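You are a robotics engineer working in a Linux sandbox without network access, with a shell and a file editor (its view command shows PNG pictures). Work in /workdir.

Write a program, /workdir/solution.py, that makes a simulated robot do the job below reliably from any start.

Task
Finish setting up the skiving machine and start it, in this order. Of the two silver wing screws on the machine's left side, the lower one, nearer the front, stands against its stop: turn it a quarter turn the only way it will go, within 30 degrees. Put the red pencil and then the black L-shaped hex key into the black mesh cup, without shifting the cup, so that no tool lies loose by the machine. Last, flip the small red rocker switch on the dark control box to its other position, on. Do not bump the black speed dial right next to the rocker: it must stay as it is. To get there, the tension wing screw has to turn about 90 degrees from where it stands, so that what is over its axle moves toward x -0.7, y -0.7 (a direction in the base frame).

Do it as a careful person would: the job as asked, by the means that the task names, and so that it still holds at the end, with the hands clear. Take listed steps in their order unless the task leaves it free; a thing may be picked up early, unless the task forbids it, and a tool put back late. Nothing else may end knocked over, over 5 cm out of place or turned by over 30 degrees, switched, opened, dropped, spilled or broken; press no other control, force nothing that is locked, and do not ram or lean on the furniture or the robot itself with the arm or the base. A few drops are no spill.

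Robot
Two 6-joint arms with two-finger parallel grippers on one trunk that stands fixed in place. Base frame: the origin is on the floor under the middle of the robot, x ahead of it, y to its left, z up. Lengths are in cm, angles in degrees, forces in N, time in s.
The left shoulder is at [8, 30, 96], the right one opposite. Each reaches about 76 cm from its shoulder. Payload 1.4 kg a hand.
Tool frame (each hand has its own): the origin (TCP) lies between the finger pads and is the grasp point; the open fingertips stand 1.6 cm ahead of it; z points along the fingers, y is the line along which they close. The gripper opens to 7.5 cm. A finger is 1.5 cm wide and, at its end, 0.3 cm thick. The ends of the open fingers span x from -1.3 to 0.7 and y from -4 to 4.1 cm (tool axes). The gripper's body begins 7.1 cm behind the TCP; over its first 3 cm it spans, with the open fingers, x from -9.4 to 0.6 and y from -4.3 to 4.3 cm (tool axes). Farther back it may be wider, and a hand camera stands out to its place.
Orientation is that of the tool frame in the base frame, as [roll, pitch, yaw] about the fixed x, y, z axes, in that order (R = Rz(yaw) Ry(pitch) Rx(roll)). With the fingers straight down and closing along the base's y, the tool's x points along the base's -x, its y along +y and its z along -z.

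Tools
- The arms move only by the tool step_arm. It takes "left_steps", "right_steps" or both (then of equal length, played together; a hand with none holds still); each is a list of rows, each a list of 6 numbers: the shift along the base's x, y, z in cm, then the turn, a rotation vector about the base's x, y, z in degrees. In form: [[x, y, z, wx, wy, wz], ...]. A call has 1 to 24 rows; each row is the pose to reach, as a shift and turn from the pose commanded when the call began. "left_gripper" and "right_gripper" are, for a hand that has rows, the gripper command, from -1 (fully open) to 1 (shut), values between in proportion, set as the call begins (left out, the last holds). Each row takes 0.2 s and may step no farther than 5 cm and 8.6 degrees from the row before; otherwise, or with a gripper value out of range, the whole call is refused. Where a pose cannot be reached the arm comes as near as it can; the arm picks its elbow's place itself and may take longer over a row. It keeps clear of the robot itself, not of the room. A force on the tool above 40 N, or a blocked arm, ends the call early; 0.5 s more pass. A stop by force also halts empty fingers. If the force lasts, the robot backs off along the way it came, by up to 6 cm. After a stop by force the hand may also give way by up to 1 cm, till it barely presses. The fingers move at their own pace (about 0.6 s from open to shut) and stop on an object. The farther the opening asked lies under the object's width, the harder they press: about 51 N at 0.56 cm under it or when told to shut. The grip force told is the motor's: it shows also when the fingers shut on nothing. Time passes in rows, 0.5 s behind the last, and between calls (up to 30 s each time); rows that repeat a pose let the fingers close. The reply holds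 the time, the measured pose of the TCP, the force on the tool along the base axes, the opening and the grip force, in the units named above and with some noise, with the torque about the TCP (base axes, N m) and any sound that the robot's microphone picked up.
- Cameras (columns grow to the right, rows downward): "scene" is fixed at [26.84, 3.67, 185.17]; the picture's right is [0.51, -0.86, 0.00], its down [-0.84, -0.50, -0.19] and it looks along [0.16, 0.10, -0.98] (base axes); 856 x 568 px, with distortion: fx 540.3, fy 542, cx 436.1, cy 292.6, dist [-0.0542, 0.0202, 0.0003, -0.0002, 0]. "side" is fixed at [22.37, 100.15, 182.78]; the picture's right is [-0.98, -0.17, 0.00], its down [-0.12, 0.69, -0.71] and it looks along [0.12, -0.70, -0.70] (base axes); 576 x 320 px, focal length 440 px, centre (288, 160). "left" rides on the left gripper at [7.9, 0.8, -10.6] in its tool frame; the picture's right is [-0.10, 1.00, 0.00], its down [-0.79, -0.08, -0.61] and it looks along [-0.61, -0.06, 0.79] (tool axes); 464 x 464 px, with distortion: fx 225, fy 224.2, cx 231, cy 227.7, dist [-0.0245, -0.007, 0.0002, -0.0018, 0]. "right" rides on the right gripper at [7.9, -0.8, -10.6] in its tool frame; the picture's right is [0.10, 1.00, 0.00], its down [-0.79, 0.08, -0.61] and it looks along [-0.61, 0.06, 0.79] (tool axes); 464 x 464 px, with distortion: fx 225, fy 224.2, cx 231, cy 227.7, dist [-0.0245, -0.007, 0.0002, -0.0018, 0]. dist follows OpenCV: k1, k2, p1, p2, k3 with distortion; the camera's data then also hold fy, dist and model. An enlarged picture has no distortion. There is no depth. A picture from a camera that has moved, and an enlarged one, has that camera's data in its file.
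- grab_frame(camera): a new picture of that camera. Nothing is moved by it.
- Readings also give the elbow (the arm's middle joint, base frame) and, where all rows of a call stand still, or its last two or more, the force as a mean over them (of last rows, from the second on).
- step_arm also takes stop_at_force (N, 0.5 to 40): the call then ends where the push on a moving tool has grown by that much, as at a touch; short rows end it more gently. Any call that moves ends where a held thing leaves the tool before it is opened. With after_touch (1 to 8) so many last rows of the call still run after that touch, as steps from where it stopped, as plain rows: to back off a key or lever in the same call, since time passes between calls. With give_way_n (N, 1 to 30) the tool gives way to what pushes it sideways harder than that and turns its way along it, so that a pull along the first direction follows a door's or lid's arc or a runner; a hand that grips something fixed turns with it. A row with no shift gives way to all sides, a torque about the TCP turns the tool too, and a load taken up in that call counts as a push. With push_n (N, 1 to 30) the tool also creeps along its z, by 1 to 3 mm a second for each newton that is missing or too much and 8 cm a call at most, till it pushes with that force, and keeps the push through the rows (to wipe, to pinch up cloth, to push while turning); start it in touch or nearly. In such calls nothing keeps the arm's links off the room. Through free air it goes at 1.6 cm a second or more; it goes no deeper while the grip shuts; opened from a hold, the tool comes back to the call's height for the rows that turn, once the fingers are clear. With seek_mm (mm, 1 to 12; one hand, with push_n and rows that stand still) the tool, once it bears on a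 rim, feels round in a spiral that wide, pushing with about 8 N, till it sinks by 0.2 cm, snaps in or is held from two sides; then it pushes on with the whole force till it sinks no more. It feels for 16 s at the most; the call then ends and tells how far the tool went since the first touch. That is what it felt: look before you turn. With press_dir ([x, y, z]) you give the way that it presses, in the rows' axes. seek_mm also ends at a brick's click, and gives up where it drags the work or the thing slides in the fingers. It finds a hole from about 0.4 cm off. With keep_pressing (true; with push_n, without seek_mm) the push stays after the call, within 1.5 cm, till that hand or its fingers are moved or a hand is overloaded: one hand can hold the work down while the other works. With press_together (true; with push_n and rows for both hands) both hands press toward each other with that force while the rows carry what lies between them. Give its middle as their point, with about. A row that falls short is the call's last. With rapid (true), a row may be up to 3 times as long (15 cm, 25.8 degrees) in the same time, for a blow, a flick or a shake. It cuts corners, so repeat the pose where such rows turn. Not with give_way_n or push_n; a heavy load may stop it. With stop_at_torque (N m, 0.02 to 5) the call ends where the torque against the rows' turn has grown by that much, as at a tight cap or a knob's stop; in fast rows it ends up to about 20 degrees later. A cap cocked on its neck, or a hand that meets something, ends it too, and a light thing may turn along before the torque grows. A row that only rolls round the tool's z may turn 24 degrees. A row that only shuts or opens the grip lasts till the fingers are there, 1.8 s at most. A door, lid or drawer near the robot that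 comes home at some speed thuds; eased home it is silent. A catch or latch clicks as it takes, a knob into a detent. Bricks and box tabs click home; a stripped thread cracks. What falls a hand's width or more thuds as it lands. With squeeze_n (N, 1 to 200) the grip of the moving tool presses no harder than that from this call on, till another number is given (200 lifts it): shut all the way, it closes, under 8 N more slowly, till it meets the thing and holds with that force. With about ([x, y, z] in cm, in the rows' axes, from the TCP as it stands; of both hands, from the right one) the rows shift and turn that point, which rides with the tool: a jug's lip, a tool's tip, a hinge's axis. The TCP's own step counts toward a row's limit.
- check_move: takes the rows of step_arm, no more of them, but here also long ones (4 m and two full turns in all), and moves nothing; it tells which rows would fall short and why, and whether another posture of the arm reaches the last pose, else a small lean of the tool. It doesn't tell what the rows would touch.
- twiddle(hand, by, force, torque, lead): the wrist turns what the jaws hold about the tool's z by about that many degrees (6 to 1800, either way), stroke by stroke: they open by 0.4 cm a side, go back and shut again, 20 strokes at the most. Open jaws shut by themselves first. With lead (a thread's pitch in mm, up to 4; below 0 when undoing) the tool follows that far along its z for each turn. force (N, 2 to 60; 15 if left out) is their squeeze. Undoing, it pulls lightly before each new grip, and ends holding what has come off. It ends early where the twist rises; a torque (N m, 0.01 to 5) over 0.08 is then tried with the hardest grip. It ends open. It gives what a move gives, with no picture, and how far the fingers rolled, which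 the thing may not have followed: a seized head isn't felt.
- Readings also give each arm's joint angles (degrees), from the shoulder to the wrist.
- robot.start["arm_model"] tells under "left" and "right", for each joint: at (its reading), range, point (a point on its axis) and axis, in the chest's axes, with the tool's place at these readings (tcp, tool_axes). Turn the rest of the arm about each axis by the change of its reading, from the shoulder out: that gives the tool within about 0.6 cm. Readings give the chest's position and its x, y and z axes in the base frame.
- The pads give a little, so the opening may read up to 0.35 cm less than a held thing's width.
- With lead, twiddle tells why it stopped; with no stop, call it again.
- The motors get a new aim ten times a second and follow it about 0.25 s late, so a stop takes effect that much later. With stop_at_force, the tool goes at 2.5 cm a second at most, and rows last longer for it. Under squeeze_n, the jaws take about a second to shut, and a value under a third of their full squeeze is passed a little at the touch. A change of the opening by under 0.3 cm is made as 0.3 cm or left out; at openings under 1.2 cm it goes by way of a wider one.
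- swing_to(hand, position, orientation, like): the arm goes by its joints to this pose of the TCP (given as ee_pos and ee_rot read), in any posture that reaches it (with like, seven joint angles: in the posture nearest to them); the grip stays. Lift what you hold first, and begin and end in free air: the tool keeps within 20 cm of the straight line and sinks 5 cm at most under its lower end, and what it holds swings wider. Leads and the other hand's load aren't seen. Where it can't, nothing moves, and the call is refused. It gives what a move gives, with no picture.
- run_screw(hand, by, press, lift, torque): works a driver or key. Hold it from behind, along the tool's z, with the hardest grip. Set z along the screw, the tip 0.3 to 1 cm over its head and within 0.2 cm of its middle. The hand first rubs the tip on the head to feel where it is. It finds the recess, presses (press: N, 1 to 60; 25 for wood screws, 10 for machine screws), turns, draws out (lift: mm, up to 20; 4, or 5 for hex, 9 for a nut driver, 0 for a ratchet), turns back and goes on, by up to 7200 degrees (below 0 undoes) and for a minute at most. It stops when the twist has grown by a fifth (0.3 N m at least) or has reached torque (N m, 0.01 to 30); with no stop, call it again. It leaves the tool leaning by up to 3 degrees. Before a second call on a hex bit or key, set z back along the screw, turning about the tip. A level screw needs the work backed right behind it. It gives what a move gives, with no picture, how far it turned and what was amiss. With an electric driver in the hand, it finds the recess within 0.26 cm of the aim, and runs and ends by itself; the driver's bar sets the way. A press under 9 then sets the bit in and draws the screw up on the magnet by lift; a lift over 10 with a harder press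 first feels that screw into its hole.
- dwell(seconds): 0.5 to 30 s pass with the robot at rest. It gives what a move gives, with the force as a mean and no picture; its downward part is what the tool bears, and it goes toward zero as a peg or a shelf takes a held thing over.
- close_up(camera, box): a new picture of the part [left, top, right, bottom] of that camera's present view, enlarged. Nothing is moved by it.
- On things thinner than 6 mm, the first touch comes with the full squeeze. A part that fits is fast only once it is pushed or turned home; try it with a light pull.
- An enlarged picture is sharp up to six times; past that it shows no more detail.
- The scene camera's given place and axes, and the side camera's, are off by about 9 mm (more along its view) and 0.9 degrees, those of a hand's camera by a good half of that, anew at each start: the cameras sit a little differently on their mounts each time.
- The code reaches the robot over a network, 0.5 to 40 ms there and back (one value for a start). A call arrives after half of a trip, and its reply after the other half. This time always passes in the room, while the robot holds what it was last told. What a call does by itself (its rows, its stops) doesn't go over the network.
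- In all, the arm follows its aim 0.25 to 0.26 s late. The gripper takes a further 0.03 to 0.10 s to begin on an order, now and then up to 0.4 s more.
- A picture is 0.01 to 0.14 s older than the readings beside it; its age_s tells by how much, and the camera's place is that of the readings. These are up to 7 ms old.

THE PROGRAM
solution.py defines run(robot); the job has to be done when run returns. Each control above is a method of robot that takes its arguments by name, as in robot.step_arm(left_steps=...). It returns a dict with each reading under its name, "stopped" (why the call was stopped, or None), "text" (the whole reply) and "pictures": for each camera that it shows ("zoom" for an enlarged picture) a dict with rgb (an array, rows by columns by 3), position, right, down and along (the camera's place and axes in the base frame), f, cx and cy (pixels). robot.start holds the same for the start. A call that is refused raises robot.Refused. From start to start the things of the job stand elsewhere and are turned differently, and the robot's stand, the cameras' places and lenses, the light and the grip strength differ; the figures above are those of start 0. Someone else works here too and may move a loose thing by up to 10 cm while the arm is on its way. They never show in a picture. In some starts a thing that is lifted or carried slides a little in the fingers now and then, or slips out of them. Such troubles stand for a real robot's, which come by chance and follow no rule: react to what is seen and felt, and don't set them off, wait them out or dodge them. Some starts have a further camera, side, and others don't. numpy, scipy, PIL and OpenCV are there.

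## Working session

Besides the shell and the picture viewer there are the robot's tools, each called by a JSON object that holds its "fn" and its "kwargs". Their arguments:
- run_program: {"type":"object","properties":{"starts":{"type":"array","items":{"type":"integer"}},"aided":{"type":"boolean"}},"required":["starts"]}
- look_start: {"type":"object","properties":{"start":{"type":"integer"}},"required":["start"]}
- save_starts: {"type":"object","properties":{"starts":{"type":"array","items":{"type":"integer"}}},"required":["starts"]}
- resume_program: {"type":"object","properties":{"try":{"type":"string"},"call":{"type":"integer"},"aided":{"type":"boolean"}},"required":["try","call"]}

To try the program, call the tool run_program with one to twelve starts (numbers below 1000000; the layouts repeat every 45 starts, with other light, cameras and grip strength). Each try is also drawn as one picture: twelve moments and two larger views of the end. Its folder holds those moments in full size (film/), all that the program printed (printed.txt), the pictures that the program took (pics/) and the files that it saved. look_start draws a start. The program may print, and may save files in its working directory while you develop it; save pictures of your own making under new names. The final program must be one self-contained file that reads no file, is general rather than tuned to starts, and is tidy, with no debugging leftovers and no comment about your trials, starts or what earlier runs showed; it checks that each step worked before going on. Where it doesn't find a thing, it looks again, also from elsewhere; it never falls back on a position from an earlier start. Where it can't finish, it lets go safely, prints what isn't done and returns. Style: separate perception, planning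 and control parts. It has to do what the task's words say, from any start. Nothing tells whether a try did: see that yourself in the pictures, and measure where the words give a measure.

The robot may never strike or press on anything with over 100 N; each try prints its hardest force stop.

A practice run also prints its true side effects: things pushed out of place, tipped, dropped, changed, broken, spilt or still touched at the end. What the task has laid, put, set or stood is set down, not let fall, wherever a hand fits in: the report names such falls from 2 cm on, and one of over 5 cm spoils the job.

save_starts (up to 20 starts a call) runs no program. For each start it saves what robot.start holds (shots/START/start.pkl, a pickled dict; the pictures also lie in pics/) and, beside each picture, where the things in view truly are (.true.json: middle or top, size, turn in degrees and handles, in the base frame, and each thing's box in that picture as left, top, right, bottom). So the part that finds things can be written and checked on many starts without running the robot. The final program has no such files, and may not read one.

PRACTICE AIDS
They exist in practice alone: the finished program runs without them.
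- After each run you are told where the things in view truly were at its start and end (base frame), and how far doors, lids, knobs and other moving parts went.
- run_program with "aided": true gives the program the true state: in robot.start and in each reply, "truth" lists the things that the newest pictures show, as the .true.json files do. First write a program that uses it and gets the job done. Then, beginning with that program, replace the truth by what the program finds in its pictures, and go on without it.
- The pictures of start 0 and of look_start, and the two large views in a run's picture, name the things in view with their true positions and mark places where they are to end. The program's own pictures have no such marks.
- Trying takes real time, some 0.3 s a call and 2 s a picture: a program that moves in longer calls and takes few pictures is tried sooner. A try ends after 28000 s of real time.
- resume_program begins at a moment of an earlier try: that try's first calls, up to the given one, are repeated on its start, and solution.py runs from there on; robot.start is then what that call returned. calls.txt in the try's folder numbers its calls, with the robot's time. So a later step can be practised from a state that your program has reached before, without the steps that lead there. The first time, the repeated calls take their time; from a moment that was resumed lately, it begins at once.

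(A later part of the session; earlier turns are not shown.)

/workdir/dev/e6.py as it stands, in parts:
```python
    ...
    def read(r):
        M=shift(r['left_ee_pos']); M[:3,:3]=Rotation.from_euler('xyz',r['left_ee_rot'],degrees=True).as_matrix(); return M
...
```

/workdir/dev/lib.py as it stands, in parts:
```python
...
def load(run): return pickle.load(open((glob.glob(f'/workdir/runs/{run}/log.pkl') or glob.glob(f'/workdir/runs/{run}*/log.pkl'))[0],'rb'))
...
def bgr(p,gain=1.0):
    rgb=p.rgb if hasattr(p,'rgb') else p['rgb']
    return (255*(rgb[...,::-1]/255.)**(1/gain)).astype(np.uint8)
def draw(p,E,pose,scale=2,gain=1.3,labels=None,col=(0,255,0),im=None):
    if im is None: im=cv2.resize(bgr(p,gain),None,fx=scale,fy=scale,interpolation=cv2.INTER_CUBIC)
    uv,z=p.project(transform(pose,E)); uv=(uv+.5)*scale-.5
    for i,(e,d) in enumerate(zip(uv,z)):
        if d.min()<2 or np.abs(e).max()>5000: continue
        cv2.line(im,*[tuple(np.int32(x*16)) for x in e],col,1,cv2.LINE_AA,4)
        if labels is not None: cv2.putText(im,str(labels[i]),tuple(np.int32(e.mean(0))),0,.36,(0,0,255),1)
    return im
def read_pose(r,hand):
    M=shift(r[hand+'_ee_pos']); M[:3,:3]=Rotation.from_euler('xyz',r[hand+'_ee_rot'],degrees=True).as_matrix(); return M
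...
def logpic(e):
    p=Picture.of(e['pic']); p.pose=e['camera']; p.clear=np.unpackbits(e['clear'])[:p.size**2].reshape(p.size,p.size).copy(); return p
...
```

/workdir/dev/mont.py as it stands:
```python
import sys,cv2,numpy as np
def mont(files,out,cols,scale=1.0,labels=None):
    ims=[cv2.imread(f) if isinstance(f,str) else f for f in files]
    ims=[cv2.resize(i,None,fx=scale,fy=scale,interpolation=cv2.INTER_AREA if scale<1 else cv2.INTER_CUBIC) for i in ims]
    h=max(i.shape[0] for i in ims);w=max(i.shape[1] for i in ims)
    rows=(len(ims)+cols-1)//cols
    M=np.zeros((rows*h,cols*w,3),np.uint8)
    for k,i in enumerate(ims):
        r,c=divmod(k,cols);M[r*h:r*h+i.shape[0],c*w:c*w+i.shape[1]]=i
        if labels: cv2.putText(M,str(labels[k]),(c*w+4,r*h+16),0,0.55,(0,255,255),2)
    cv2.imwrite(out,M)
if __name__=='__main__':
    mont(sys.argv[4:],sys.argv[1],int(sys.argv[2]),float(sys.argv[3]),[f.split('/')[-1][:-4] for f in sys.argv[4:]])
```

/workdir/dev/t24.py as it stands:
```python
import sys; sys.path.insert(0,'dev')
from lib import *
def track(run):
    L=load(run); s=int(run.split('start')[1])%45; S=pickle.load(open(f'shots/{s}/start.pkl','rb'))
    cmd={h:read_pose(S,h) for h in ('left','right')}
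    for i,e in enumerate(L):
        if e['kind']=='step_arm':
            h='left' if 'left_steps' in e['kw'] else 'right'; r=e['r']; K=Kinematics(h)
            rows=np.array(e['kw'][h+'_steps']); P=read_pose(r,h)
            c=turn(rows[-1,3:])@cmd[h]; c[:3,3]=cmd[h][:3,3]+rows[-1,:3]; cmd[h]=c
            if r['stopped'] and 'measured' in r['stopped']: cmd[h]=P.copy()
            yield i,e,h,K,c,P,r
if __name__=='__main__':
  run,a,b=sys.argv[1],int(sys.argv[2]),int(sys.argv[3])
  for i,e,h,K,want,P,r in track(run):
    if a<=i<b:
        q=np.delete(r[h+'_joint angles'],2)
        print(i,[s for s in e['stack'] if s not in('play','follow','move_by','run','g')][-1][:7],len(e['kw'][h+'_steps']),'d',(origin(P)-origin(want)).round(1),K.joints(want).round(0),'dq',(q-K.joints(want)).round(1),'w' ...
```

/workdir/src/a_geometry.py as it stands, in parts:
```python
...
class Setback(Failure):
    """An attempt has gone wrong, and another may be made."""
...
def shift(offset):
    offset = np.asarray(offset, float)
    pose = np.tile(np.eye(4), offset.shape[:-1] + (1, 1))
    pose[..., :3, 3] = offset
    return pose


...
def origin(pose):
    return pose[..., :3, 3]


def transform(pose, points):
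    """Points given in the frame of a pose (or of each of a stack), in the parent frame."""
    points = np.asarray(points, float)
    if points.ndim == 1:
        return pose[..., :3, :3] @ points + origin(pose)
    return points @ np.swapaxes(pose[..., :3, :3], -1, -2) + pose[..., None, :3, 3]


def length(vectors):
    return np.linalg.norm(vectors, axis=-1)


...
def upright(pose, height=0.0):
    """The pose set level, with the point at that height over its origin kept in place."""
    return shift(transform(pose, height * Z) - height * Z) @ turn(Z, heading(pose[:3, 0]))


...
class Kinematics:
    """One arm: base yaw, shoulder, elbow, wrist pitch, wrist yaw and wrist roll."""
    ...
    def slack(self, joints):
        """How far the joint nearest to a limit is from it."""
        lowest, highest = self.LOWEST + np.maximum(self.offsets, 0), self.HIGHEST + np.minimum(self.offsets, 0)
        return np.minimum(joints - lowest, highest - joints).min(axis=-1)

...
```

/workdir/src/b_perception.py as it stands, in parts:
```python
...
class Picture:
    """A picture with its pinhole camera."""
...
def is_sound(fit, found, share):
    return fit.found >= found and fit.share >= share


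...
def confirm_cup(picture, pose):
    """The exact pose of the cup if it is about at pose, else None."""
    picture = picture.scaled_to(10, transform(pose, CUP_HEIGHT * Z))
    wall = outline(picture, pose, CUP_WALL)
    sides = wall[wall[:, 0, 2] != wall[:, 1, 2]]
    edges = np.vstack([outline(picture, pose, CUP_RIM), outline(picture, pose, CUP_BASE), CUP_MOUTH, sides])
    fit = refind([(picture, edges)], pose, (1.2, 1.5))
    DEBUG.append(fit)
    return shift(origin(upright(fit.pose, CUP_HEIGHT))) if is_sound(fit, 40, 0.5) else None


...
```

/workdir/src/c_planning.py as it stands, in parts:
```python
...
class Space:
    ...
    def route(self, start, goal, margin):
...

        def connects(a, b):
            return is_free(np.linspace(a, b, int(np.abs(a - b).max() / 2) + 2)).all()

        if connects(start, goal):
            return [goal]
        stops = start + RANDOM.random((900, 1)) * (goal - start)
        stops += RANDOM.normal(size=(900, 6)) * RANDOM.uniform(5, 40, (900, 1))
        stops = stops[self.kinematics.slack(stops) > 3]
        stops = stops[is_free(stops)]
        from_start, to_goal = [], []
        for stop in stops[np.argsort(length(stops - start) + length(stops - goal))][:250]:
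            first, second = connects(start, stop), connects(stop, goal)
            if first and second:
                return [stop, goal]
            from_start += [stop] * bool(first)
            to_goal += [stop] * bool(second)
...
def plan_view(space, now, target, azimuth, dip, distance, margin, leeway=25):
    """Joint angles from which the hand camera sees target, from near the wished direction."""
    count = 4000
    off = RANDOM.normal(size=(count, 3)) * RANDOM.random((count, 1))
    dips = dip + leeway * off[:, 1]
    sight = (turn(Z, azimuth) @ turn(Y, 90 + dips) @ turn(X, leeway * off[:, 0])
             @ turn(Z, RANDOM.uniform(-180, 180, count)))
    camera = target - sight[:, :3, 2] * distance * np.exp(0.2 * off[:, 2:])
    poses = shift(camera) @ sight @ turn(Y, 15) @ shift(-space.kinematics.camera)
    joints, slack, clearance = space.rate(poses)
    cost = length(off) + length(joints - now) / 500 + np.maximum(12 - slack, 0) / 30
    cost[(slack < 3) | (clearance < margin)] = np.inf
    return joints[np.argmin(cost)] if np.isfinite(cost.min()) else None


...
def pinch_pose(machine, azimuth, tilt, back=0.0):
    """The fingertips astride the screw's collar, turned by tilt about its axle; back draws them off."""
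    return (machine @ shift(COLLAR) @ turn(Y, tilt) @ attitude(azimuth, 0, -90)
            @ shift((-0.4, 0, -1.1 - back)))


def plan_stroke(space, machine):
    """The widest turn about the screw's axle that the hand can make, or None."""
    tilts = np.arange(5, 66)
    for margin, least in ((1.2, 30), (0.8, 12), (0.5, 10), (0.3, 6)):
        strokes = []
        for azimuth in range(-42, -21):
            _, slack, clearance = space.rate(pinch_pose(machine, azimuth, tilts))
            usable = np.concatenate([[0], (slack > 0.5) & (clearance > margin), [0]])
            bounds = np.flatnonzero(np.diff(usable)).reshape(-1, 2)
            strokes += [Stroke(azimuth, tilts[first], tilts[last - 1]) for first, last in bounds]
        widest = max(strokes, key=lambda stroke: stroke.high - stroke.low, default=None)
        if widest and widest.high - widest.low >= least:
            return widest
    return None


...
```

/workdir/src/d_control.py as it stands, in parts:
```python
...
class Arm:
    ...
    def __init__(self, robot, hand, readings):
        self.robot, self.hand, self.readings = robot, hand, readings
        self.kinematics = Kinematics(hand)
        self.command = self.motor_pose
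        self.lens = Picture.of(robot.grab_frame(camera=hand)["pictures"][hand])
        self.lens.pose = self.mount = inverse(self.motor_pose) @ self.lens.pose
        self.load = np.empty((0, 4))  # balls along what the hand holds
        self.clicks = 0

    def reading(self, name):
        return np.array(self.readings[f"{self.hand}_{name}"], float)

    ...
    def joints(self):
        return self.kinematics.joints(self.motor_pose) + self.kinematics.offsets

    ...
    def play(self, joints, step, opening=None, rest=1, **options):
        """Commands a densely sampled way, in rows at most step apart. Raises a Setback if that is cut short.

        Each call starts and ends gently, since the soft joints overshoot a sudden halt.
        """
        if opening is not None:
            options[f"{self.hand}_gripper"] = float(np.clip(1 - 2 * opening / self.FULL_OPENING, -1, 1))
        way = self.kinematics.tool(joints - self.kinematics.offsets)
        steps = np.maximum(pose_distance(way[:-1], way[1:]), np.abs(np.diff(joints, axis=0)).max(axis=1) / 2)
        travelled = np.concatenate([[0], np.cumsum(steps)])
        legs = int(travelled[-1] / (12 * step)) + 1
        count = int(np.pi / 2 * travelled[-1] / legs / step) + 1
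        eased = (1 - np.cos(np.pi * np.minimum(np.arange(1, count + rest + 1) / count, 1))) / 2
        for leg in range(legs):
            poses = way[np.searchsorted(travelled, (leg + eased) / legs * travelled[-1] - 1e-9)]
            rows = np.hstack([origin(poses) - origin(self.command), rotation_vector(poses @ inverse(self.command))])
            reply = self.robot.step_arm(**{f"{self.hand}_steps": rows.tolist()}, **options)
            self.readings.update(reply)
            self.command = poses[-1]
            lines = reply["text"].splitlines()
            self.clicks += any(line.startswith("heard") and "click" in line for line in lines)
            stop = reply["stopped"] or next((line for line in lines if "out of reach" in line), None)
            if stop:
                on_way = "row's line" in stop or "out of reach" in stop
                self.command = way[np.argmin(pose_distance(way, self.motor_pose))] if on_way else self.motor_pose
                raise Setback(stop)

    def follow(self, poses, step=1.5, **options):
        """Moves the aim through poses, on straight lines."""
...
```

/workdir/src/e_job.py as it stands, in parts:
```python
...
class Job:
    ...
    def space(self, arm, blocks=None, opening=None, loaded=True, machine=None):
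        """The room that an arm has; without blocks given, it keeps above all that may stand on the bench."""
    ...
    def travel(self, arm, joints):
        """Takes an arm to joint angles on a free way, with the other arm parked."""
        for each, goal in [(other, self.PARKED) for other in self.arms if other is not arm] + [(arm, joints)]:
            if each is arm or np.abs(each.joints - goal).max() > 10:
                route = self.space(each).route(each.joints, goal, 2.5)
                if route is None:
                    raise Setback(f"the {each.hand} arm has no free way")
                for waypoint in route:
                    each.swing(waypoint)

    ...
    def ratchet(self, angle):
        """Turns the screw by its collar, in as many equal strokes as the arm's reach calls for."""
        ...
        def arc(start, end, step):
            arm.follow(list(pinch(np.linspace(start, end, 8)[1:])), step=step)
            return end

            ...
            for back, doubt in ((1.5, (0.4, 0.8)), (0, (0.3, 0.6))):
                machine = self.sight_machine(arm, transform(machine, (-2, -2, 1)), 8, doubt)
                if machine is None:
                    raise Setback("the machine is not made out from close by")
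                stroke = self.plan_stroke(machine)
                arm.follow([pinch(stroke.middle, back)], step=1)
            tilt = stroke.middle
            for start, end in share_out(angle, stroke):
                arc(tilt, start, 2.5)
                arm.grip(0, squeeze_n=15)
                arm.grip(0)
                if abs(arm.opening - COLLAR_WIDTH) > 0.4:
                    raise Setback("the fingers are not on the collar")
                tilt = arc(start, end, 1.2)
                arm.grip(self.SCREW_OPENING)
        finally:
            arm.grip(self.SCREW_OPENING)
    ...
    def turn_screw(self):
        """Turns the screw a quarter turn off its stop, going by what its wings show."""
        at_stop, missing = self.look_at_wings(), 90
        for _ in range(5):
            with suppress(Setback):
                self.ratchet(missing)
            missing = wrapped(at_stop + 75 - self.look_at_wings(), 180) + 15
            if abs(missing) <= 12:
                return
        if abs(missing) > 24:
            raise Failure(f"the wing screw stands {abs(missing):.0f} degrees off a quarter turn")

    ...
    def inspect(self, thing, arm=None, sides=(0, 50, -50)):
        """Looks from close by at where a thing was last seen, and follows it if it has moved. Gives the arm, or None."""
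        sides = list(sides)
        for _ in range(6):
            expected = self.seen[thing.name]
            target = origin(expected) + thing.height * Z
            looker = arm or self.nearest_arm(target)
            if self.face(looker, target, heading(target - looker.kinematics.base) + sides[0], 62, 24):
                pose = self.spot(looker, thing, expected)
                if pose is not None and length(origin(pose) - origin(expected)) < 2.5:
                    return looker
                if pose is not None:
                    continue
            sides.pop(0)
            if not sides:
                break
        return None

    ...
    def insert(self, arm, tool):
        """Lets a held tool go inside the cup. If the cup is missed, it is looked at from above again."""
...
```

```bash
cd /workdir && python3 - <<'EOF'
import re
def sub(f,a,b):
    s=open(f).read(); assert s.count(a)==1,(f,a,s.count(a)); open(f,'w').write(s.replace(a,b))
P='src/c_planning.py'
sub(P,"stops = stops[self.kinematics.slack(stops) > 3]","stops = stops[self.kinematics.slack(stops) > 10]")
sub(P,"np.maximum(12 - slack, 0) / 30\n    cost[(slack < 3)","np.maximum(16 - slack, 0) / 30\n    cost[(slack < 9)")
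sub(P,"shift((-0.4, 0, -1.1 - back))","shift((-0.1, 0, -1.1 - back))")
sub(P,'''    """The widest turn about the screw's axle that the hand can make, or None."""''',
'''    """The widest turn about the screw's axle that the hand can make, or None.

    The hand goes close to the machine, and the arm is stretched out, only as far as need be.
    """''')
sub(P,"for margin, least in ((1.2, 30), (0.8, 12), (0.5, 10), (0.3, 6)):","for margin, bend, least in ((1.1, 11, 30), (0.75, 11, 12), (0.5, 9, 9), (0.3, 8, 7), (0.3, 5, 7), (0.25, 1, 4)):")
sub(P,"(slack > 0.5) & (clearance > margin)","(slack > bend) & (clearance > margin)")
D='src/d_control.py'
sub(D,'''        self.clicks = 0

''','''        self.clicks = 0
        self.was_stopped = False

''')
sub(D,'''                raise Setback(stop)

''','''                self.was_stopped = True
                raise Setback(stop)

    def anchor(self):
        """After a stop the robot's command is only roughly known. This sets it anew, in free air."""
        if self.was_stopped:
            angles = Rotation.from_matrix(self.command[:3, :3]).as_euler("xyz", degrees=True)
            like = np.insert(self.kinematics.joints(self.command), 2, 0)
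            with suppress(self.robot.Refused):
                self.readings.update(self.robot.swing_to(hand=self.hand, position=origin(self.command).tolist(),
                                                         orientation=angles.tolist(), like=like.tolist()))
                self.was_stopped = False

''')
J='src/e_job.py'
sub(J,'''                route = self.space(each).route''','''                each.anchor()
                route = self.space(each).route''')
sub(J,"arc(tilt, start, 2.5)","arc(tilt, start, 1.8)")
sub(J,'''        for _ in range(5):
            with suppress(Setback):
                self.ratchet(missing)''','''        for _ in range(6):
            with suppress(Setback):
                self.ratchet(missing)''')
B='src/b_perception.py'
sub(B,'''    return shift(origin(upright(fit.pose, CUP_HEIGHT))) if is_sound(fit, 40, 0.5) else None''',
'''    foot = origin(upright(fit.pose, CUP_HEIGHT))
    return shift(foot) if is_sound(fit, 40, 0.5) and abs(foot[2] - BENCH) < 2.2 else None''')
EOF
grep -h "spot . cup" runs/01[89]*/trace.txt | cut -c1-120 | awk '{print}' | head -60; cat runs/019_start0/trace.txt | cut -c1-200 | sed -n '12,200p'
```

```text
69  spot L cup = None () T[58.3, -9.8, 82.9] 157.0 0
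71  spot L cup = None () T[58.3, -9.8, 82.9] 157.0 0
76  spot R cup = <[60.4 -7.9 78. ] 0> (73/0.78) T[58.3, -9.8, 82.9] 157.0 0
78  spot R cup = <[60.6 -8.3 78. ] 0> (75/0.82) T[58.3, -9.8, 82.9] 157.0 0
87    spot R cup = <[60.6 -8.1 77.9] 0> (75/0.82) T[58.3, -9.8, 82.9] 157.0 0
102    spot L cup = <[60.  -8.1 78.4] 0> (49/0.52) T[58.3, -9.8, 82.9] 157.0 0
109    spot L cup = None (22/0.47) T[58.3, -9.8, 82.9] 157.0 0
124    spot R cup = <[60.5 -8.  78. ] 0> (68/0.76) T[58.3, -9.8, 82.9] 157.0 0
140    spot L cup = <[60.  -8.3 78.5] 0> (57/0.61) T[58.3, -9.8, 82.9] 157.0 0
147    spot L cup = None (26/0.38) T[58.3, -9.8, 82.9] 157.0 0
157   spot R cup = <[60.5 -8.1 77.8] 0> (68/0.76) T[58.3, -9.7, 82.9] 157.0 0
48  spot L cup = <[ 30.3 -21.4  78.3] 0> (68/0.65) T[30.6, -22.3, 82.9] -29.0 0
51  spot R cup = <[ 30.3 -21.8  78.3] 0> (80/0.87) T[30.6, -22.3, 82.9] -29.0 0
61    spot R cup = <[ 30.4 -21.8  78.4] 0> (78/0.85) T[30.6, -22.3, 82.9] -29.0 0
77    spot L cup = <[ 30.  -21.8  78.5] 0> (63/0.68) T[30.6, -22.3, 82.9] -29.0 0
84    spot L cup = <[ 29.4 -22.4  78.5] 0> (49/0.73) T[30.6, -22.3, 82.9] -29.0 0
103    spot R cup = <[ 30.4 -21.8  78.5] 0> (78/0.85) T[30.6, -22.3, 82.9] -29.0 0
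131    spot R cup = <[ 30.5 -21.9  78.5] 0> (74/0.80) T[30.6, -22.3, 82.9] -29.0 0
148    spot R cup = <[ 30.1 -22.1  78.1] 0> (63/0.70) T[30.6, -22.3, 82.9] -29.0 0
155    spot R cup = <[ 30.3 -22.   78.2] 0> (57/0.63) T[30.6, -22.3, 82.9] -29.0 0
69  spot L cup = None () T[50.4, 26.5, 82.9] 153.0 0
71  spot L cup = None () T[50.4, 26.5, 82.9] 153.0 0
73  spot L cup = None () T[50.4, 26.5, 82.9] 153.0 0
76  spot L cup = <[49.3 25.9 78.2] 0> (56/0.74) T[50.4, 26.5, 82.9] 153.0 0
78  spot L cup = <[49.2 26.3 78.2] 0> (56/0.62) T[50.4, 26.5, 82.9] 153.0 0
85    spot L cup = <[49.2 26.  78.1] 0> (62/0.69) T[50.4, 26.5, 82.9] 153.0 0
99    spot L cup = <[48.8 25.7 77.8] 0> (56/0.62) T[50.4, 26.5, 82.9] 153.0 0
114    spot L cup = <[48.8 25.8 77.8] 0> (51/0.56) T[50.4, 26.5, 82.9] 153.0 0
123    spot L cup = None (30/0.47 30/0.44) T[50.4, 26.5, 82.9] 153.0 0
136    spot L cup = <[48.8 25.7 77.8] 0> (51/0.56) T[50.4, 26.5, 82.9] 154.0 0
165    spot L cup = <[49.  26.  77.9] 0> (53/0.58) T[50.4, 26.5, 82.9] 154.0 0
181    spot L cup = <[49.  26.2 78.2] 0> (54/0.59) T[50.4, 26.5, 82.9] 154.0 0
189    spot L cup = None (39/0.46) T[50.4, 26.5, 82.9] 154.0 0
197   spot L cup = <[49.1 25.8 77.9] 0> (51/0.57) T[50.5, 26.5, 82.9] 153.0 0
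48  spot L cup = <[42.1 -9.  78.1] 0> (54/0.67) T[41.9, -7.5, 82.9] -8.0 0
51  spot R cup = <[41.9 -8.5 78.1] 0> (80/0.87) T[41.9, -7.5, 82.9] -8.0 0
60    spot R cup = <[41.9 -8.5 78.2] 0> (82/0.89) T[41.9, -7.5, 82.9] -8.0 0
76    spot L cup = <[42.  -8.6 78.7] 0> (65/0.71) T[41.9, -7.5, 82.9] -8.0 0
83    spot L cup = None (17/0.28) T[41.9, -7.5, 82.9] -8.0 0
100    spot R cup = <[41.9 -8.3 78.4] 0> (71/0.79) T[41.9, -7.5, 82.9] -8.0 0
129    spot R cup = <[42.  -8.7 78.2] 0> (76/0.83) T[41.9, -7.5, 82.9] -8.0 0
148    spot R cup = <[41.7 -8.2 78.5] 0> (62/0.70) T[41.9, -7.5, 82.9] -8.0 0
154    spot R cup = <[42.1 -8.1 77.9] 0> (44/0.57) T[41.9, -7.5, 82.9] -8.0 0
164   spot R cup = <[41.8 -8.2 78.5] 0> (70/0.77) T[41.8, -7.5, 82.9] -8.0 0
85  spot R cup = <[60.2 -7.8 78.4] 0> (73/0.78) T[58.3, -9.8, 82.9] 157.0 0
87  spot R cup = <[60.5 -8.1 78.6] 0> (76/0.84) T[58.3, -9.8, 82.9] 157.0 0
96   spot R cup = <[60.4 -7.9 78.5] 0> (76/0.84) T[58.3, -9.8, 82.9] 157.0 0
118   spot R cup = <[60.4 -7.9 78.4] 0> (74/0.82) T[58.3, -9.8, 82.9] 157.0 0
133    spot L cup = <[59.8 -8.2 78.8] 0> (51/0.55) T[58.3, -9.8, 82.9] 157.0 0
158   spot R cup = <[58.9 -8.2 76.6] 0> (73/0.81) T[58.3, -9.8, 82.9] 157.0 0
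169   spot R cup = <[ 57.1 -10.1  73.6] 0> (54/0.60) T[58.3, -9.8, 82.9] 157.0 0
172   spot R cup = None (19/0.20) T[58.3, -9.8, 82.9] 157.0 0
176   spot R cup = <[60.7 -7.9 78.4] 0> (22/0.26 65/0.74) T[58.3, -9.8, 82.9] 157.0 0
178   spot R cup = <[60.5 -7.9 78.5] 0> (74/0.82) T[58.3, -9.8, 82.9] 157.0 0
195    spot L cup = <[60.  -8.  78.9] 0> (48/0.53) T[58.3, -9.8, 82.9] 157.0 0
219   spot R cup = <[60.7 -8.7 78.6] 0> (69/0.77) T[58.8, -10.7, 82.9] 157.0 0
222  spot R cup = <[60.9 -8.9 78.6] 0> (69/0.78) T[58.8, -10.7, 82.9] 157.0 0
147  spot R cup = None () T[48.6, -10.9, 82.9] 47.0 0
150  spot R cup = <[ 49.  -12.9  78.3] 0> (77/0.64) T[48.6, -10.9, 82.9] 47.0 0
152  spot R cup = <[ 49.3 -11.8  78.4] 0> (81/0.90) T[48.6, -10.9, 82.9] 47.0 0
91   spot L pencil = <[31.2 19.5 78.4] 131> (0.97 0.99) T[30.2, 19.0, 78.4] -52.0 0
93   spot L pencil = <[31.2 19.7 78.4] 133> (0.98) T[30.2, 19.0, 78.4] -52.0 0
96   spot R cup = <[60.4 -7.9 78.5] 0> (76/0.84) T[58.3, -9.8, 82.9] 157.0 0
97   look_into_cup R = () (0.08 0.67) None
97   plan_handling pencil = (L [-3.  0.  0. 10.  0.  0.] None 0.08) 
97   > pick_up L pencil [-3.  0.  0. 10.  0.  0.]
100    spot L pencil = <[31.1 19.6 78.4] 129> (0.99) T[30.2, 19.0, 78.4] -52.0 0
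102    spot L pencil = <[31.8 18.8 78.4] 129> (0.99) T[30.2, 19.0, 78.4] -52.0 0
105    come_down L <[33.8 16.2 79.5] 129> = None <[34.2 15.9 79.9] 129> aim-[-0.2  0.1 -0.3] w3.33 F[0.  0.5 0.5]
107    hold T[30.1, 19.0, 78.4] -53.0 1 <[33.9 15.8 79.8] 130> aim-[ 0.1  0.3 -1. ] w0.62 F[-0.7  0.9  3.5]
108    STOP stopped in row 9 (left hand): the held thing left the tool; the commanded pose is now the measured one <[33.7 16.  87. ] 129> aim-[0. 0. 0.] w0.0 F[-0.9  0.6  0.4]
109    hold T[30.1, 18.8, 78.4] -53.0 0 <[33.7 16.  87. ] 129> aim-[0. 0. 0.] w0.0 F[-0.9  0.6  0.4]
109    !! pick_up the pencil is not between the fingers
109   setback the pencil is not between the fingers
109   > recover L pencil
115   spot L pencil = <[31.1 19.5 78.4] 133> (0.98) T[30.1, 18.8, 78.4] -53.0 0
118   spot R cup = <[60.4 -7.9 78.4] 0> (74/0.82) T[58.3, -9.8, 82.9] 157.0 0
119   look_into_cup R = () (0.06 0.56) None
119   plan_handling pencil = (L [-3.  0.  0. 10.  0.  0.] None 0.07) 
119   > pick_up L pencil [-3.  0.  0. 10.  0.  0.]
122    spot L pencil = <[30.9 19.5 78.4] 130> (0.99) T[30.1, 18.8, 78.4] -53.0 0
124    spot L pencil = <[31.5 18.7 78.4] 129> (0.99) T[30.1, 18.8, 78.4] -53.0 0
126    come_down L <[33.5 16.1 79.5] 129> = None <[33.6 16.1 80. ] 129> aim-[-0.1 -0.  -0.1] w3.22 F[ 2.5 -1.4  0.7]
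128    hold T[30.1, 18.8, 78.4] -54.0 0 <[33.5 15.9 79.8] 129> aim-[ 0.   0.2 -0.7] w0.62 F[ 0.2 -0.6  4.6]
130    hold T[30.0, 18.9, 87.6] -54.0 1 <[33.3 16.2 89.1] 129> aim-[ 0.2 -0.1  0.7] w0.62 F[ 0.3  0.1 -2.8]
130   > insert L pencil
133    spot L cup = <[59.8 -8.2 78.8] 0> (51/0.55) T[58.3, -9.8, 82.9] 157.0 0
134    hold T[53.9, -6.0, 93.4] -134.0 31 <[52.  -7.4 94.4] 54> aim-[ 0.1 -0.2 -0.4] w0.62 F[ 0.8 -0.6  0.9]
134     insertion (<[59.4 -8.9 91.7] 121> 11.36 0.00) dip 21.0 gap 0.4
137     hold T[58.2, -10.4, 97.0] -79.0 77 <[ 59.4  -9.  102.4] 121> aim-[0.  0.  0.7] w0.62 F[ 2.5 -2.9  0.4]
140     hold T[58.2, -10.3, 94.2] -80.0 78 <[59.3 -8.9 99.6] 120> aim-[0.1 0.  0.3] w0.62 F[ 3.8 -2.8  0.1]
143     hold T[58.3, -10.3, 91.6] -83.0 79 <[59.3 -9.  96.8] 119> aim-[ 0.1  0.1 -0.9] w0.62 F[-1.8  1.6  2.8]
149     hold T[58.5, -10.3, 86.8] -82.0 79 <[59.6 -9.  92. ] 120> aim-[-0.6  0.5 -2. ] w0.59 F[ 0.4 -1.2  1.7]
150    lower_into_cup L pencil = True ((15/0.88 [ 0.2 -0.1 -0.1]) (21/0.75 [ 0.5 -0.2 -0.1]))
158   spot R cup = <[58.9 -8.2 76.6] 0> (73/0.81) T[58.3, -9.8, 82.9] 157.0 0
159   look_into_cup R = (pencil) (0.99 0.70) <[60.2 -9.7 84.2] -84>
159  > put_away hex key
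163   spot L hex key = <[40.3  3.1 78.2] 7> (0.98 0.99) T[38.7, 3.9, 78.2] 4.0 0
165   spot L hex key = <[40.1  2.9 78.2] 8> (0.99) T[38.7, 3.9, 78.2] 4.0 0
169   spot R cup = <[ 57.1 -10.1  73.6] 0> (54/0.60) T[58.3, -9.8, 82.9] 157.0 0
172   spot R cup = None (19/0.20) T[58.3, -9.8, 82.9] 157.0 0
176   spot R cup = <[60.7 -7.9 78.4] 0> (22/0.26 65/0.74) T[58.3, -9.8, 82.9] 157.0 0
178   spot R cup = <[60.5 -7.9 78.5] 0> (74/0.82) T[58.3, -9.8, 82.9] 157.0 0
179   look_into_cup R = (pencil) (0.66 0.65) <[ 61.3 -10.8  87. ] -137>
179   plan_handling hex key = (L [-3.5  0.   0.  30.  14.   0. ] None 1.08) 
179   > pick_up L hex key [-3.5  0.   0.  30.  14.   0. ]
184    spot L hex key = <[39.7  2.6 78.2] 7> (0.99) T[38.7, 3.9, 78.2] 4.0 0
186    spot L hex key = <[39.6  2.7 78.2] 7> (0.99) T[38.7, 3.9, 78.2] 4.0 0
188    come_down L <[35.5  2.  79.3] 21> = None <[35.5  2.  80.1] 21> aim-[-0.1  0.  -0.1] w3.19 F[-0.5  1.3 -0.6]
190    hold T[38.3, 4.1, 78.3] 18.0 1 <[35.6  1.8 80. ] 22> aim-[-0.2  0.2 -0.8] w0.42 F[-0.9  1.   2.6]
192    hold T[38.1, 4.6, 87.1] 18.0 4 <[35.4  2.4 88.9] 20> aim-[ 0.  -0.4  0.6] w0.42 F[ 0.8 -3.4 -3. ]
192   > insert L hex key
195    spot L cup = <[60.  -8.  78.9] 0> (48/0.53) T[58.3, -9.8, 82.9] 157.0 0
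196    hold T[53.2, -6.2, 92.1] 24.0 18 <[51.2 -7.3 94.7] 39> aim-[ 0.3 -0.2 -0.4] w0.42 F[-4.3  3.6 -0.9]
196     insertion (<[60.1 -7.2 89.8] 95> 10.73 0.93) dip 28.0 gap 1.1
199     hold T[58.2, -10.9, 94.9] 13.0 91 <[ 60.   -7.2 100.6] 95> aim-[ 0.1  0.1 -0.1] w0.42 F[ 8.1 -4.6  2.6]
202     hold T[58.1, -10.7, 90.5] 18.0 90 <[59.9 -7.2 96.2] 96> aim-[0.2 0.  1. ] w0.42 F[ 5.2 -3.4  0.4]
205     hold T[58.1, -10.6, 88.6] 18.0 90 <[60.  -7.2 94.2] 96> aim-[ 0.1 -0.   0.5] w0.42 F[ 3.2 -3.3  1.1]
209     hold T[58.1, -10.6, 84.2] 14.0 91 <[60.  -7.2 89.8] 95> aim-[ 0.1  0.1 -0.8] w0.42 F[ 0.4 -0.3  1.1]
210    lower_into_cup L hex key = True ((11/0.92 [-0.  -0.1 -0.1]) (17/0.74 [ 0.2 -0.2 -0.1]) (16/0.55 [-0.  -0.2  0.2]) (27/0.77 [ 0.6 -1.  -0.1]))
219   spot R cup = <[60.7 -8.7 78.6] 0> (69/0.77) T[58.8, -10.7, 82.9] 157.0 0
220   look_into_cup R = (pencil hex key) (0.97 1.00) <[ 61.7 -10.8  86.4] -110>
222  spot R cup = <[60.9 -8.9 78.6] 0> (69/0.78) T[58.8, -10.7, 82.9] 157.0 0
223  look_into_cup R = (pencil hex key) (0.98 0.99) <[ 61.9 -11.   86.4] -110>
223  > press_rocker
223   plan_press L = (<[75.8  3.6 85. ] 60> 1.85) dip 25
223   plan_press R = None None
228   spot L control box = <[76.1  2.5 78.5] 47> (49/0.61) T[74.6, 0.6, 83.1] 9.0
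228   plan_press L = (<[75.8  4.4 85. ] -115> 2.04) dip 18
233   spot L control box = <[76.4  2.9 78.6] 46> (58/0.73) T[74.6, 0.6, 83.1] 9.0
236   spot L control box = <[76.3  2.9 78.7] 47> (54/0.67) T[74.6, 0.6, 83.1] 9.0
238   press <[76.3  4.7 85.3] -115> aim-[-0.2  0.1 -1.8] w0.0 F[-6.8  1.8  3. ]
239   press <[76.3  4.8 85.2] -115> aim-[-0.6  0.2 -3.2] w0.0 F[-3.1  1.   3.6]
240   press <[76.3  4.7 85.1] -115> aim-[-1.   0.4 -4.5] w0.0 F[-5.1  1.1  4.7]
241   press <[76.3  4.8 85. ] -115> aim-[-1.5  0.4 -5.9] w0.0 F[-1.8  0.6  5.3]
241   heard: click
242   press <[76.3  4.8 84.5] -115> aim-[-1.9  0.6 -6.8] w0.0 F[1.4 0.1 4.9]
243   press <[76.3  4.8 84.8] -115> aim-[-0.3 -0.  -1.3] w0.0 F[-4.1  1.2  1.6]
248   spot L control box = <[75.9  2.7 78.8] 50> (51/0.61) T[74.6, 0.7, 83.1] -9.0
249  look_at_rocker = 9 (0.76 12.41) T[74.6, 0.7, 83.1] -9.0
252  END cpu 43 t 457.2
```

```bash
cd /workdir && cat > dev/t27.py <<'EOF'
import sys; sys.path.insert(0,'dev')
from lib import *
L=load(sys.argv[1]); ims=[]; tags=[]
for i in map(int,sys.argv[4:]):
    while 'pic' not in L[i]: i-=1
    e=L[i]; p=logpic(e); im=cv2.resize(bgr(p,1.4),None,fx=1,fy=1)
    if 'cup' in e['seen']: im=draw(p,CUP_RINGS[:48:2],e['seen']['cup'],scale=1,im=im)
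    ims.append(im); tags.append(str(i))
mont(ims,'v/a.png',int(sys.argv[2]),float(sys.argv[3]),tags)
EOF
python3 dev/t27.py 019_start0 3 1 157 168 178 201 204 208
```

```text
(no output)
```

View /workdir/v/a.png

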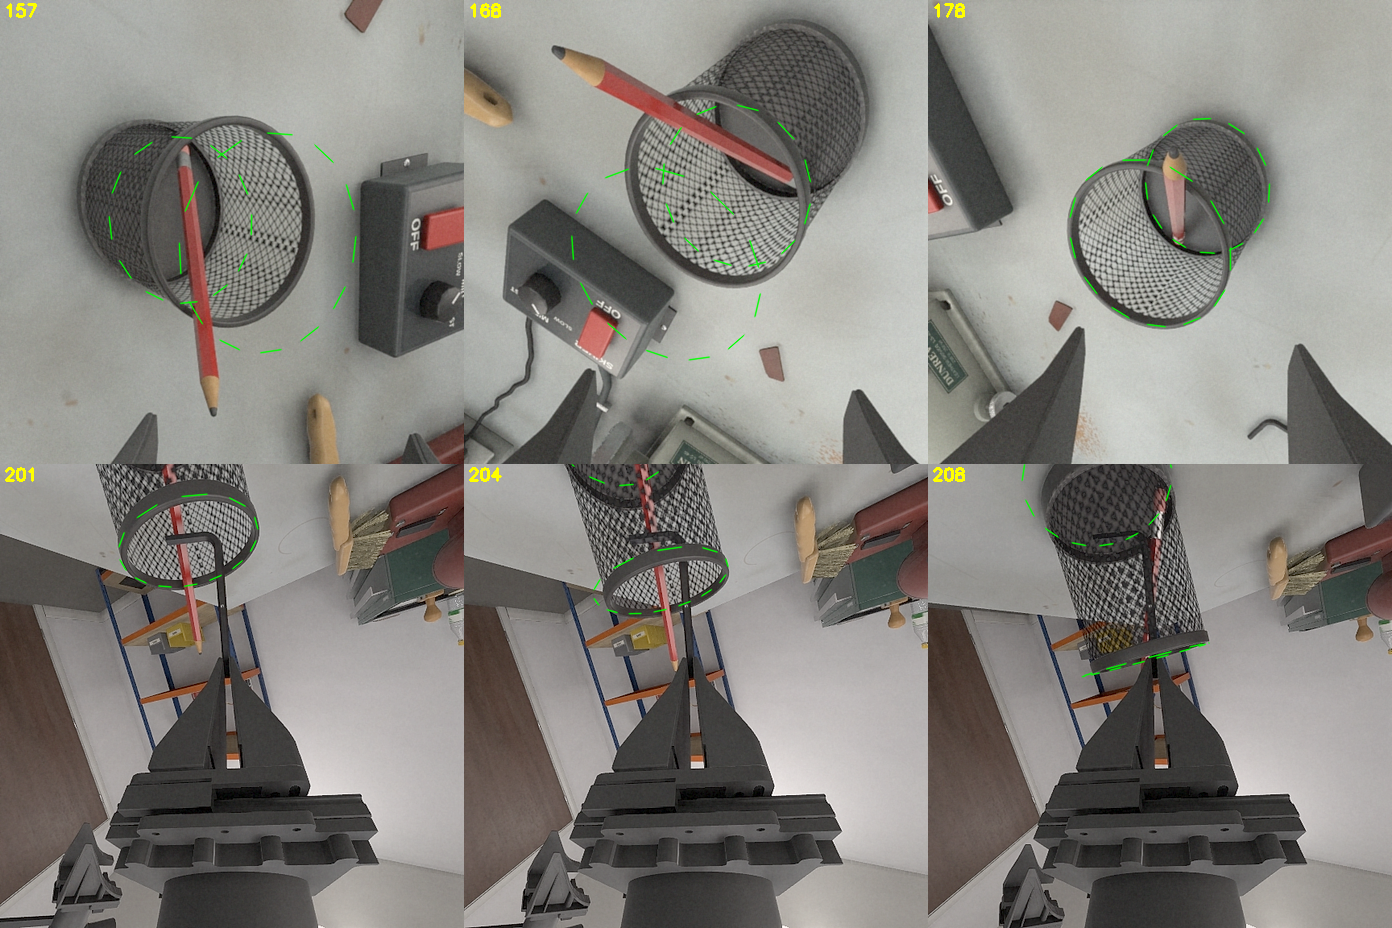

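```bash
cd /workdir && python3 dev/t24.py 019_start0 108 180 | cut -c1-160 | grep -v "^1[23][0-9]\|^14"; python3 - <<'EOF'
import sys; sys.path.insert(0,'/workdir/dev')
from lib import *
L=load('019_start0')
for i in (95,117,157,168,171,175,177): 
    e=L[i]
    if 'pic' in e: print(i,e['read']['right_joint angles'],e['pic'].get('age_s'),origin(e['camera']),e['pic']['position'],e['read']['t'],e['r'].get('t'))
EOF
```

```text
109 back_of 6 d [-0.2  0.2 -0.6] [ 33.  28.  87.  76.  92. -19.] dq [-0.   0.6  0.7 -0.4  0.1 -0.1] w 0.0 F [0.4, 0.1, -1.9] 
110 grip 6 d [-0.2  0.2 -0.5] [ 33.  28.  87.  76.  92. -19.] dq [-0.   0.5  0.7 -0.4 -0.  -0.1] w 2.41 F [0.3, -0.3, -1.5] 
111 back_of 7 d [-0.   0.1 -0.4] [ 33.  27.  79.  85.  92. -19.] dq [-0.   0.5  0.5 -0.4  0.1 -0.2] w 2.41 F [0.4, -0.7, -2.0] 
112 grip 6 d [-0.1  0.1 -0.4] [ 33.  27.  79.  85.  92. -19.] dq [-0.   0.5  0.4 -0.2  0.1 -0.1] w 7.48 F [2.0, 0.3, -1.3] 
113 swing 10 d [ 0.  -0.   0.1] [ 26.  -9. 123.  51.  88.  -2.] dq [ 0.4  0.5 -0.6  0.6  0.5 -0.4] w 7.48 F [3.1, -1.7, 1.9] 
115 swing 15 d [ 0.1  0.1 -0.2] [-18. -10.  69.  79.  89.   0.] dq [-0.1 -0.1  0.5 -0.4  0.1 -0.2] w 7.48 F [-0.4, -2.1, -3.1] 
116 swing 19 d [ 0.5 -0.1  0.3] [ 5. 51. 46. 68. 69. 70.] dq [-0.1  0.8 -2.1  0.8  0.3  0.2] w 7.5 F [-11.2, -1.5, -2.4] 
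119 swing 19 d [ 0.7  0.1 -0.4] [-22.  -9.  67.  85.  90.   1.] dq [ 0.6  0.8  0.4 -0.9  0.   1. ] w 7.5 F [-0.7, 1.6, -2.8] 
150 grip 6 d [ 0.3 -0.2  3.9] [ 38.  52.  79. -16.  90.  -8.] dq [ 0.2 -3.4 -1.7  3.5  0.5 -0.3] w 2.41 F [-0.6, 1.4, 1.7] 
151 back_of 6 d [ 0.2 -0.1  2.1] [ 38.  44.  86. -15.  90.  -8.] dq [ 0.1 -1.5 -2.4  3.8  0.4 -0.4] w 2.41 F [4.0, -3.0, -1.5] 
152 back_of 3 d [-0.1  0.2  1. ] [ 38.  42.  84. -11.  90.  -8.] dq [ 0.  -1.  -1.8  4.   0.3 -0.4] w 2.41 F [0.1, -0.6, -3.0] 
153 grip 6 d [-0.   0.2  1.5] [ 38.  42.  84. -11.  90.  -8.] dq [ 0.  -1.1 -2.4  4.6  0.3 -0.2] w 7.5 F [2.7, -1.8, -1.5] 
154 swing 14 d [ 0.2 -0.1  1.8] [12. 15. 83. 27. 90. -4.] dq [ 0.2  1.6 -6.7  5.6  0.2 -0.2] w 7.5 F [2.1, -0.8, -1.2] 
155 swing 14 d [0.3 0.1 2.2] [-18. -14.  80.  72.  89.  -0.] dq [  0.2   4.5 -10.2   5.9   0.2   0. ] w 7.5 F [0.3, -0.5, -1.3] 
156 swing 19 d [ 1.  -0.2  0.9] [ 5. 53. 41. 72. 70. 66.] dq [-0.4  1.7 -4.9  1.3 -0.2  0.2] w 7.5 F [2.3, 0.2, 1.9] 
159 swing 19 d [ 0.9  0.1 -1. ] [-22.  -9.  67.  85.  90.   1.] dq [ 0.7  1.3  1.4 -1.3 -0.2  1.2] w 7.5 F [0.4, 1.9, -4.8] 
160 swing 13 d [0.1 0.2 2.8] [ 20.  -3. 105.  66.  81.  12.] dq [-0.1  0.2 -6.6  6.1  0.5 -0.3] w 7.5 F [-1.0, 1.3, 0.0] 
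163 swing 8 d [-0.2  0.1  2.7] [42. 21. 95. 47. 91.  7.] dq [-0.2 -1.2 -4.8  6.4 -0.5  0.3] w 7.5 F [-2.3, 3.4, -1.0] 
165 swing 20 d [ 0.3 -0.1  2.3] [-18. -14.  80.  72.  89.  -0.] dq [  0.6   4.9 -10.8   6.5   0.5   0.3] w 7.5 F [-0.3, -0.9, -2.9] 
166 swing 11 d [ 0.5  0.1 -0.1] [  6.  25.  50.  80.  96. -21.] dq [-0.3  1.9 -2.8  1.2 -0.5  0.7] w 7.5 F [-2.0, -0.4, -1.9] 
167 swing 11 d [ 0.4 -0.1 -1. ] [ 31.  54.  36.  76. 101. -40.] dq [ -0.5   6.6 -10.4   6.   -0.3   0.5] w 7.5 F [9.0, 5.8, 1.5] 
169 swing 5 d [0.9 0.3 0.3] [ 26.  48.  47.  74.  95. -28.] dq [-0.1  1.5 -3.3  0.5  0.2  0. ] w 7.5 F [-13.2, -5.8, -3.9] 
172 swing 9 d [ 0.7  0.2 -0.7] [ 23.  46.  49.  76.  86. -67.] dq [ 0.1  3.9 -5.4  2.3  0.6  0.8] w 7.5 F [-0.8, -0.5, -1.0] 
176 swing 6 d [ 0.7 -0.  -0.9] [ 24.  44.  52.  70.  85. -91.] dq [-0.2  3.7 -4.6  2.1  0.4  0.5] w 7.5 F [5.9, 2.2, -0.4] 
179 swing 18 d [ 1.   0.2 -0.8] [ -3.  16.  57.  74.  91. -36.] dq [ 0.2  2.7 -2.   0.1 -0.3  0.5] w 7.5 F [0.4, 0.8, -1.8] 
95 [4.7, 51.2, 0.0, 44.0, 69.2, 69.7, 68.7] 0.088 [ 49.05 -12.25 106.38] [ 49.95 -13.79 106.23] 192.8 None
117 [4.9, 52.0, 0.0, 44.0, 68.5, 69.4, 70.5] 0.073 [ 49.52 -11.85 106.  ] [ 50.47 -13.44 105.8 ] 233.8 None
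157 [4.8, 54.7, 0.0, 35.9, 73.7, 69.5, 66.0] 0.087 [ 49.14 -12.41 106.8 ] [ 50.01 -13.9  106.72] 294.5 None
168 [30.1, 61.0, 0.0, 25.7, 82.1, 100.5, -39.2] 0.074 [ 48.68 -15.66 103.09] [ 47.72 -16.74 102.98] 316.0 None
171 [25.8, 49.3, 0.0, 43.7, 74.0, 95.5, -27.9] 0.093 [ 45.65 -18.31 103.  ] [ 44.73 -19.14 103.06] 318.0 None
175 [22.8, 50.0, 0.0, 44.0, 78.7, 87.1, -66.7] 0.073 [ 53.37 -21.81 103.41] [ 51.78 -23.13 102.98] 321.1 None
177 [23.4, 47.7, 0.0, 47.8, 71.9, 85.6, -90.1] 0.088 [ 58.69 -19.04 104.99] [ 57.14 -20.86 103.69] 323.7 None
```

```bash
cd /workdir && cat > dev/t28.py <<'EOF'
import sys; sys.path.insert(0,'dev')
from lib import *
for run in sys.argv[1:]:
    L=load(run); ref={}; out=[]
    for i,e in enumerate(L):
        if 'tool' in e and e.get('read'):
            h=e['kw']['camera']; M=read_pose(e['read'],h); C=Picture.of(e['pic']).pose
            pos=transform(M,Kinematics(h).camera); d=origin(C)-pos
            out.append((round(float(length(d)),2),i,h[0],d.round(2).tolist(),e['read'][h+'_joint angles'][3]))
    print(run,'median',np.median([o[0] for o in out]))
    for o in sorted(out)[::-1][:7]: print('  ',o)
    print('  ',[o for o in out if o[1] in (157,168)] if run.endswith('t0') else '')
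EOF
python3 dev/t28.py 019_start0 019_start13 019_start19 019_start7; python3 - <<'EOF'
import sys; sys.path.insert(0,'/workdir/dev')
from lib import *
L=load('019_start0')
for i in (156,167): print(L[i]['r']['text'])
print(L[157]['r']['text'], L[157]['r'].keys())
EOF
```

```text
019_start0 median 0.12
   (0.36, 67, 'r', [0.19, -0.05, 0.3], 32.5)
   (0.36, 66, 'r', [0.19, -0.05, 0.3], 32.5)
   (0.25, 178, 'r', [0.18, -0.14, 0.09], 47.8)
   (0.25, 74, 'r', [0.18, -0.08, 0.15], 34.7)
   (0.24, 71, 'r', [0.22, -0.08, 0.08], 46.0)
   (0.24, 70, 'r', [0.22, -0.08, 0.08], 46.0)
   (0.24, 69, 'r', [0.21, -0.08, 0.08], 46.0)
   [(0.22, 157, 'r', [0.16, 0.03, 0.16], 35.9), (0.18, 168, 'r', [0.14, -0.06, 0.1], 25.7)]
019_start13 median 0.12
   (0.25, 252, 'r', [-0.22, 0.06, 0.12], 48.4)
   (0.25, 251, 'r', [-0.22, 0.06, 0.12], 48.4)
   (0.23, 203, 'r', [-0.2, 0.02, 0.11], 83.6)
   (0.23, 202, 'r', [-0.2, 0.03, 0.11], 83.6)
   (0.23, 154, 'r', [-0.19, -0.03, 0.12], 83.0)
   (0.23, 153, 'r', [-0.19, -0.03, 0.12], 83.0)
   (0.23, 142, 'r', [-0.19, 0.06, 0.11], 82.6)
   
019_start19 median 0.07
   (0.25, 91, 'l', [-0.1, 0.02, -0.23], 41.5)
   (0.22, 48, 'l', [0.1, 0.02, 0.2], 29.8)
   (0.15, 75, 'l', [-0.07, -0.09, 0.1], 64.8)
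   (0.15, 74, 'l', [-0.07, -0.09, 0.1], 64.8)
   (0.14, 90, 'l', [-0.08, 0.01, -0.12], 41.5)
   (0.13, 101, 'l', [-0.03, -0.09, 0.09], 63.5)
   (0.13, 100, 'l', [-0.03, -0.09, 0.09], 63.5)
   
019_start7 median 0.14
   (0.22, 271, 'r', [0.04, 0.18, 0.1], 60.6)
   (0.22, 270, 'r', [0.04, 0.18, 0.1], 60.6)
   (0.21, 245, 'r', [0.05, 0.15, 0.13], 131.1)
   (0.21, 244, 'r', [0.05, 0.16, 0.13], 131.1)
   (0.2, 91, 'r', [0.02, 0.18, 0.09], 59.7)
   (0.2, 88, 'r', [0.02, 0.15, 0.13], 70.3)
   (0.2, 76, 'r', [0.02, 0.16, 0.11], 88.6)
   
t: 294.5
left_ee_pos: [33.18, 38.72, 118.86]
left_ee_rot: [-179.3, 42.4, -161.8]
left_force: [0.9, 0.2, -2.1]
left_wrist_torque: [0.07, -0.03, 0.0]
left_grip_width: 7.5
left_grip_force: 0.1
left_joint angles: [-18.2, -9.9, 0.0, 69.5, 78.0, 89.3, 0.0]
left_elbow: [3.61, 29.21, 122.0]
right_ee_pos: [57.2, -16.07, 95.75]
right_ee_rot: [156.9, -11.4, 124.0]
right_force: [2.3, 0.2, 1.9]
right_wrist_torque: [-0.06, 0.0, 0.0]
right_grip_width: 7.5
right_grip_force: 0.1
right_joint angles: [4.8, 54.7, 0.0, 35.9, 73.7, 69.5, 66.0]
right_elbow: [29.51, -28.02, 111.31]
right joints allow a turn about the tool's z of: [50.0, -10.0]
chest position: [-0.0, -0.0, 96.02]
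chest axes: [[1.0, 0.0, 0.0], [0.0, 1.0, 0.0], [0.0, 0.0, 1.0]]
t: 316.0
left_ee_pos: [33.18, 38.59, 118.93]
left_ee_rot: [-179.3, 42.2, -161.7]
left_force: [0.3, -0.8, -2.9]
left_wrist_torque: [0.03, -0.06, 0.02]
left_grip_width: 7.5
left_grip_force: 0.0
left_joint angles: [-17.9, -9.5, 0.0, 68.8, 78.5, 89.6, 0.3]
left_elbow: [3.7, 29.29, 122.01]
right_ee_pos: [52.48, -9.69, 92.75]
right_ee_rot: [-164.8, 2.2, -111.4]
right_force: [9.0, 5.8, 1.5]
right_wrist_torque: [0.0, 0.13, -0.02]
right_grip_width: 7.5
right_grip_force: 0.0
right_joint angles: [30.1, 61.0, 0.0, 25.7, 82.1, 100.5, -39.2]
right_elbow: [27.7, -17.4, 108.8]
right joints allow a turn about the tool's z of: [10.0, -80.0]
chest position: [-0.0, -0.0, 96.02]
chest axes: [[1.0, 0.0, 0.0], [0.0, 1.0, 0.0], [0.0, 0.0, 1.0]]
2.24 times; it has an f, cx and cy of its own dict_keys(['stopped', 'text', '2.24 times; it has an f, cx and cy of its own', 'truth'])
```

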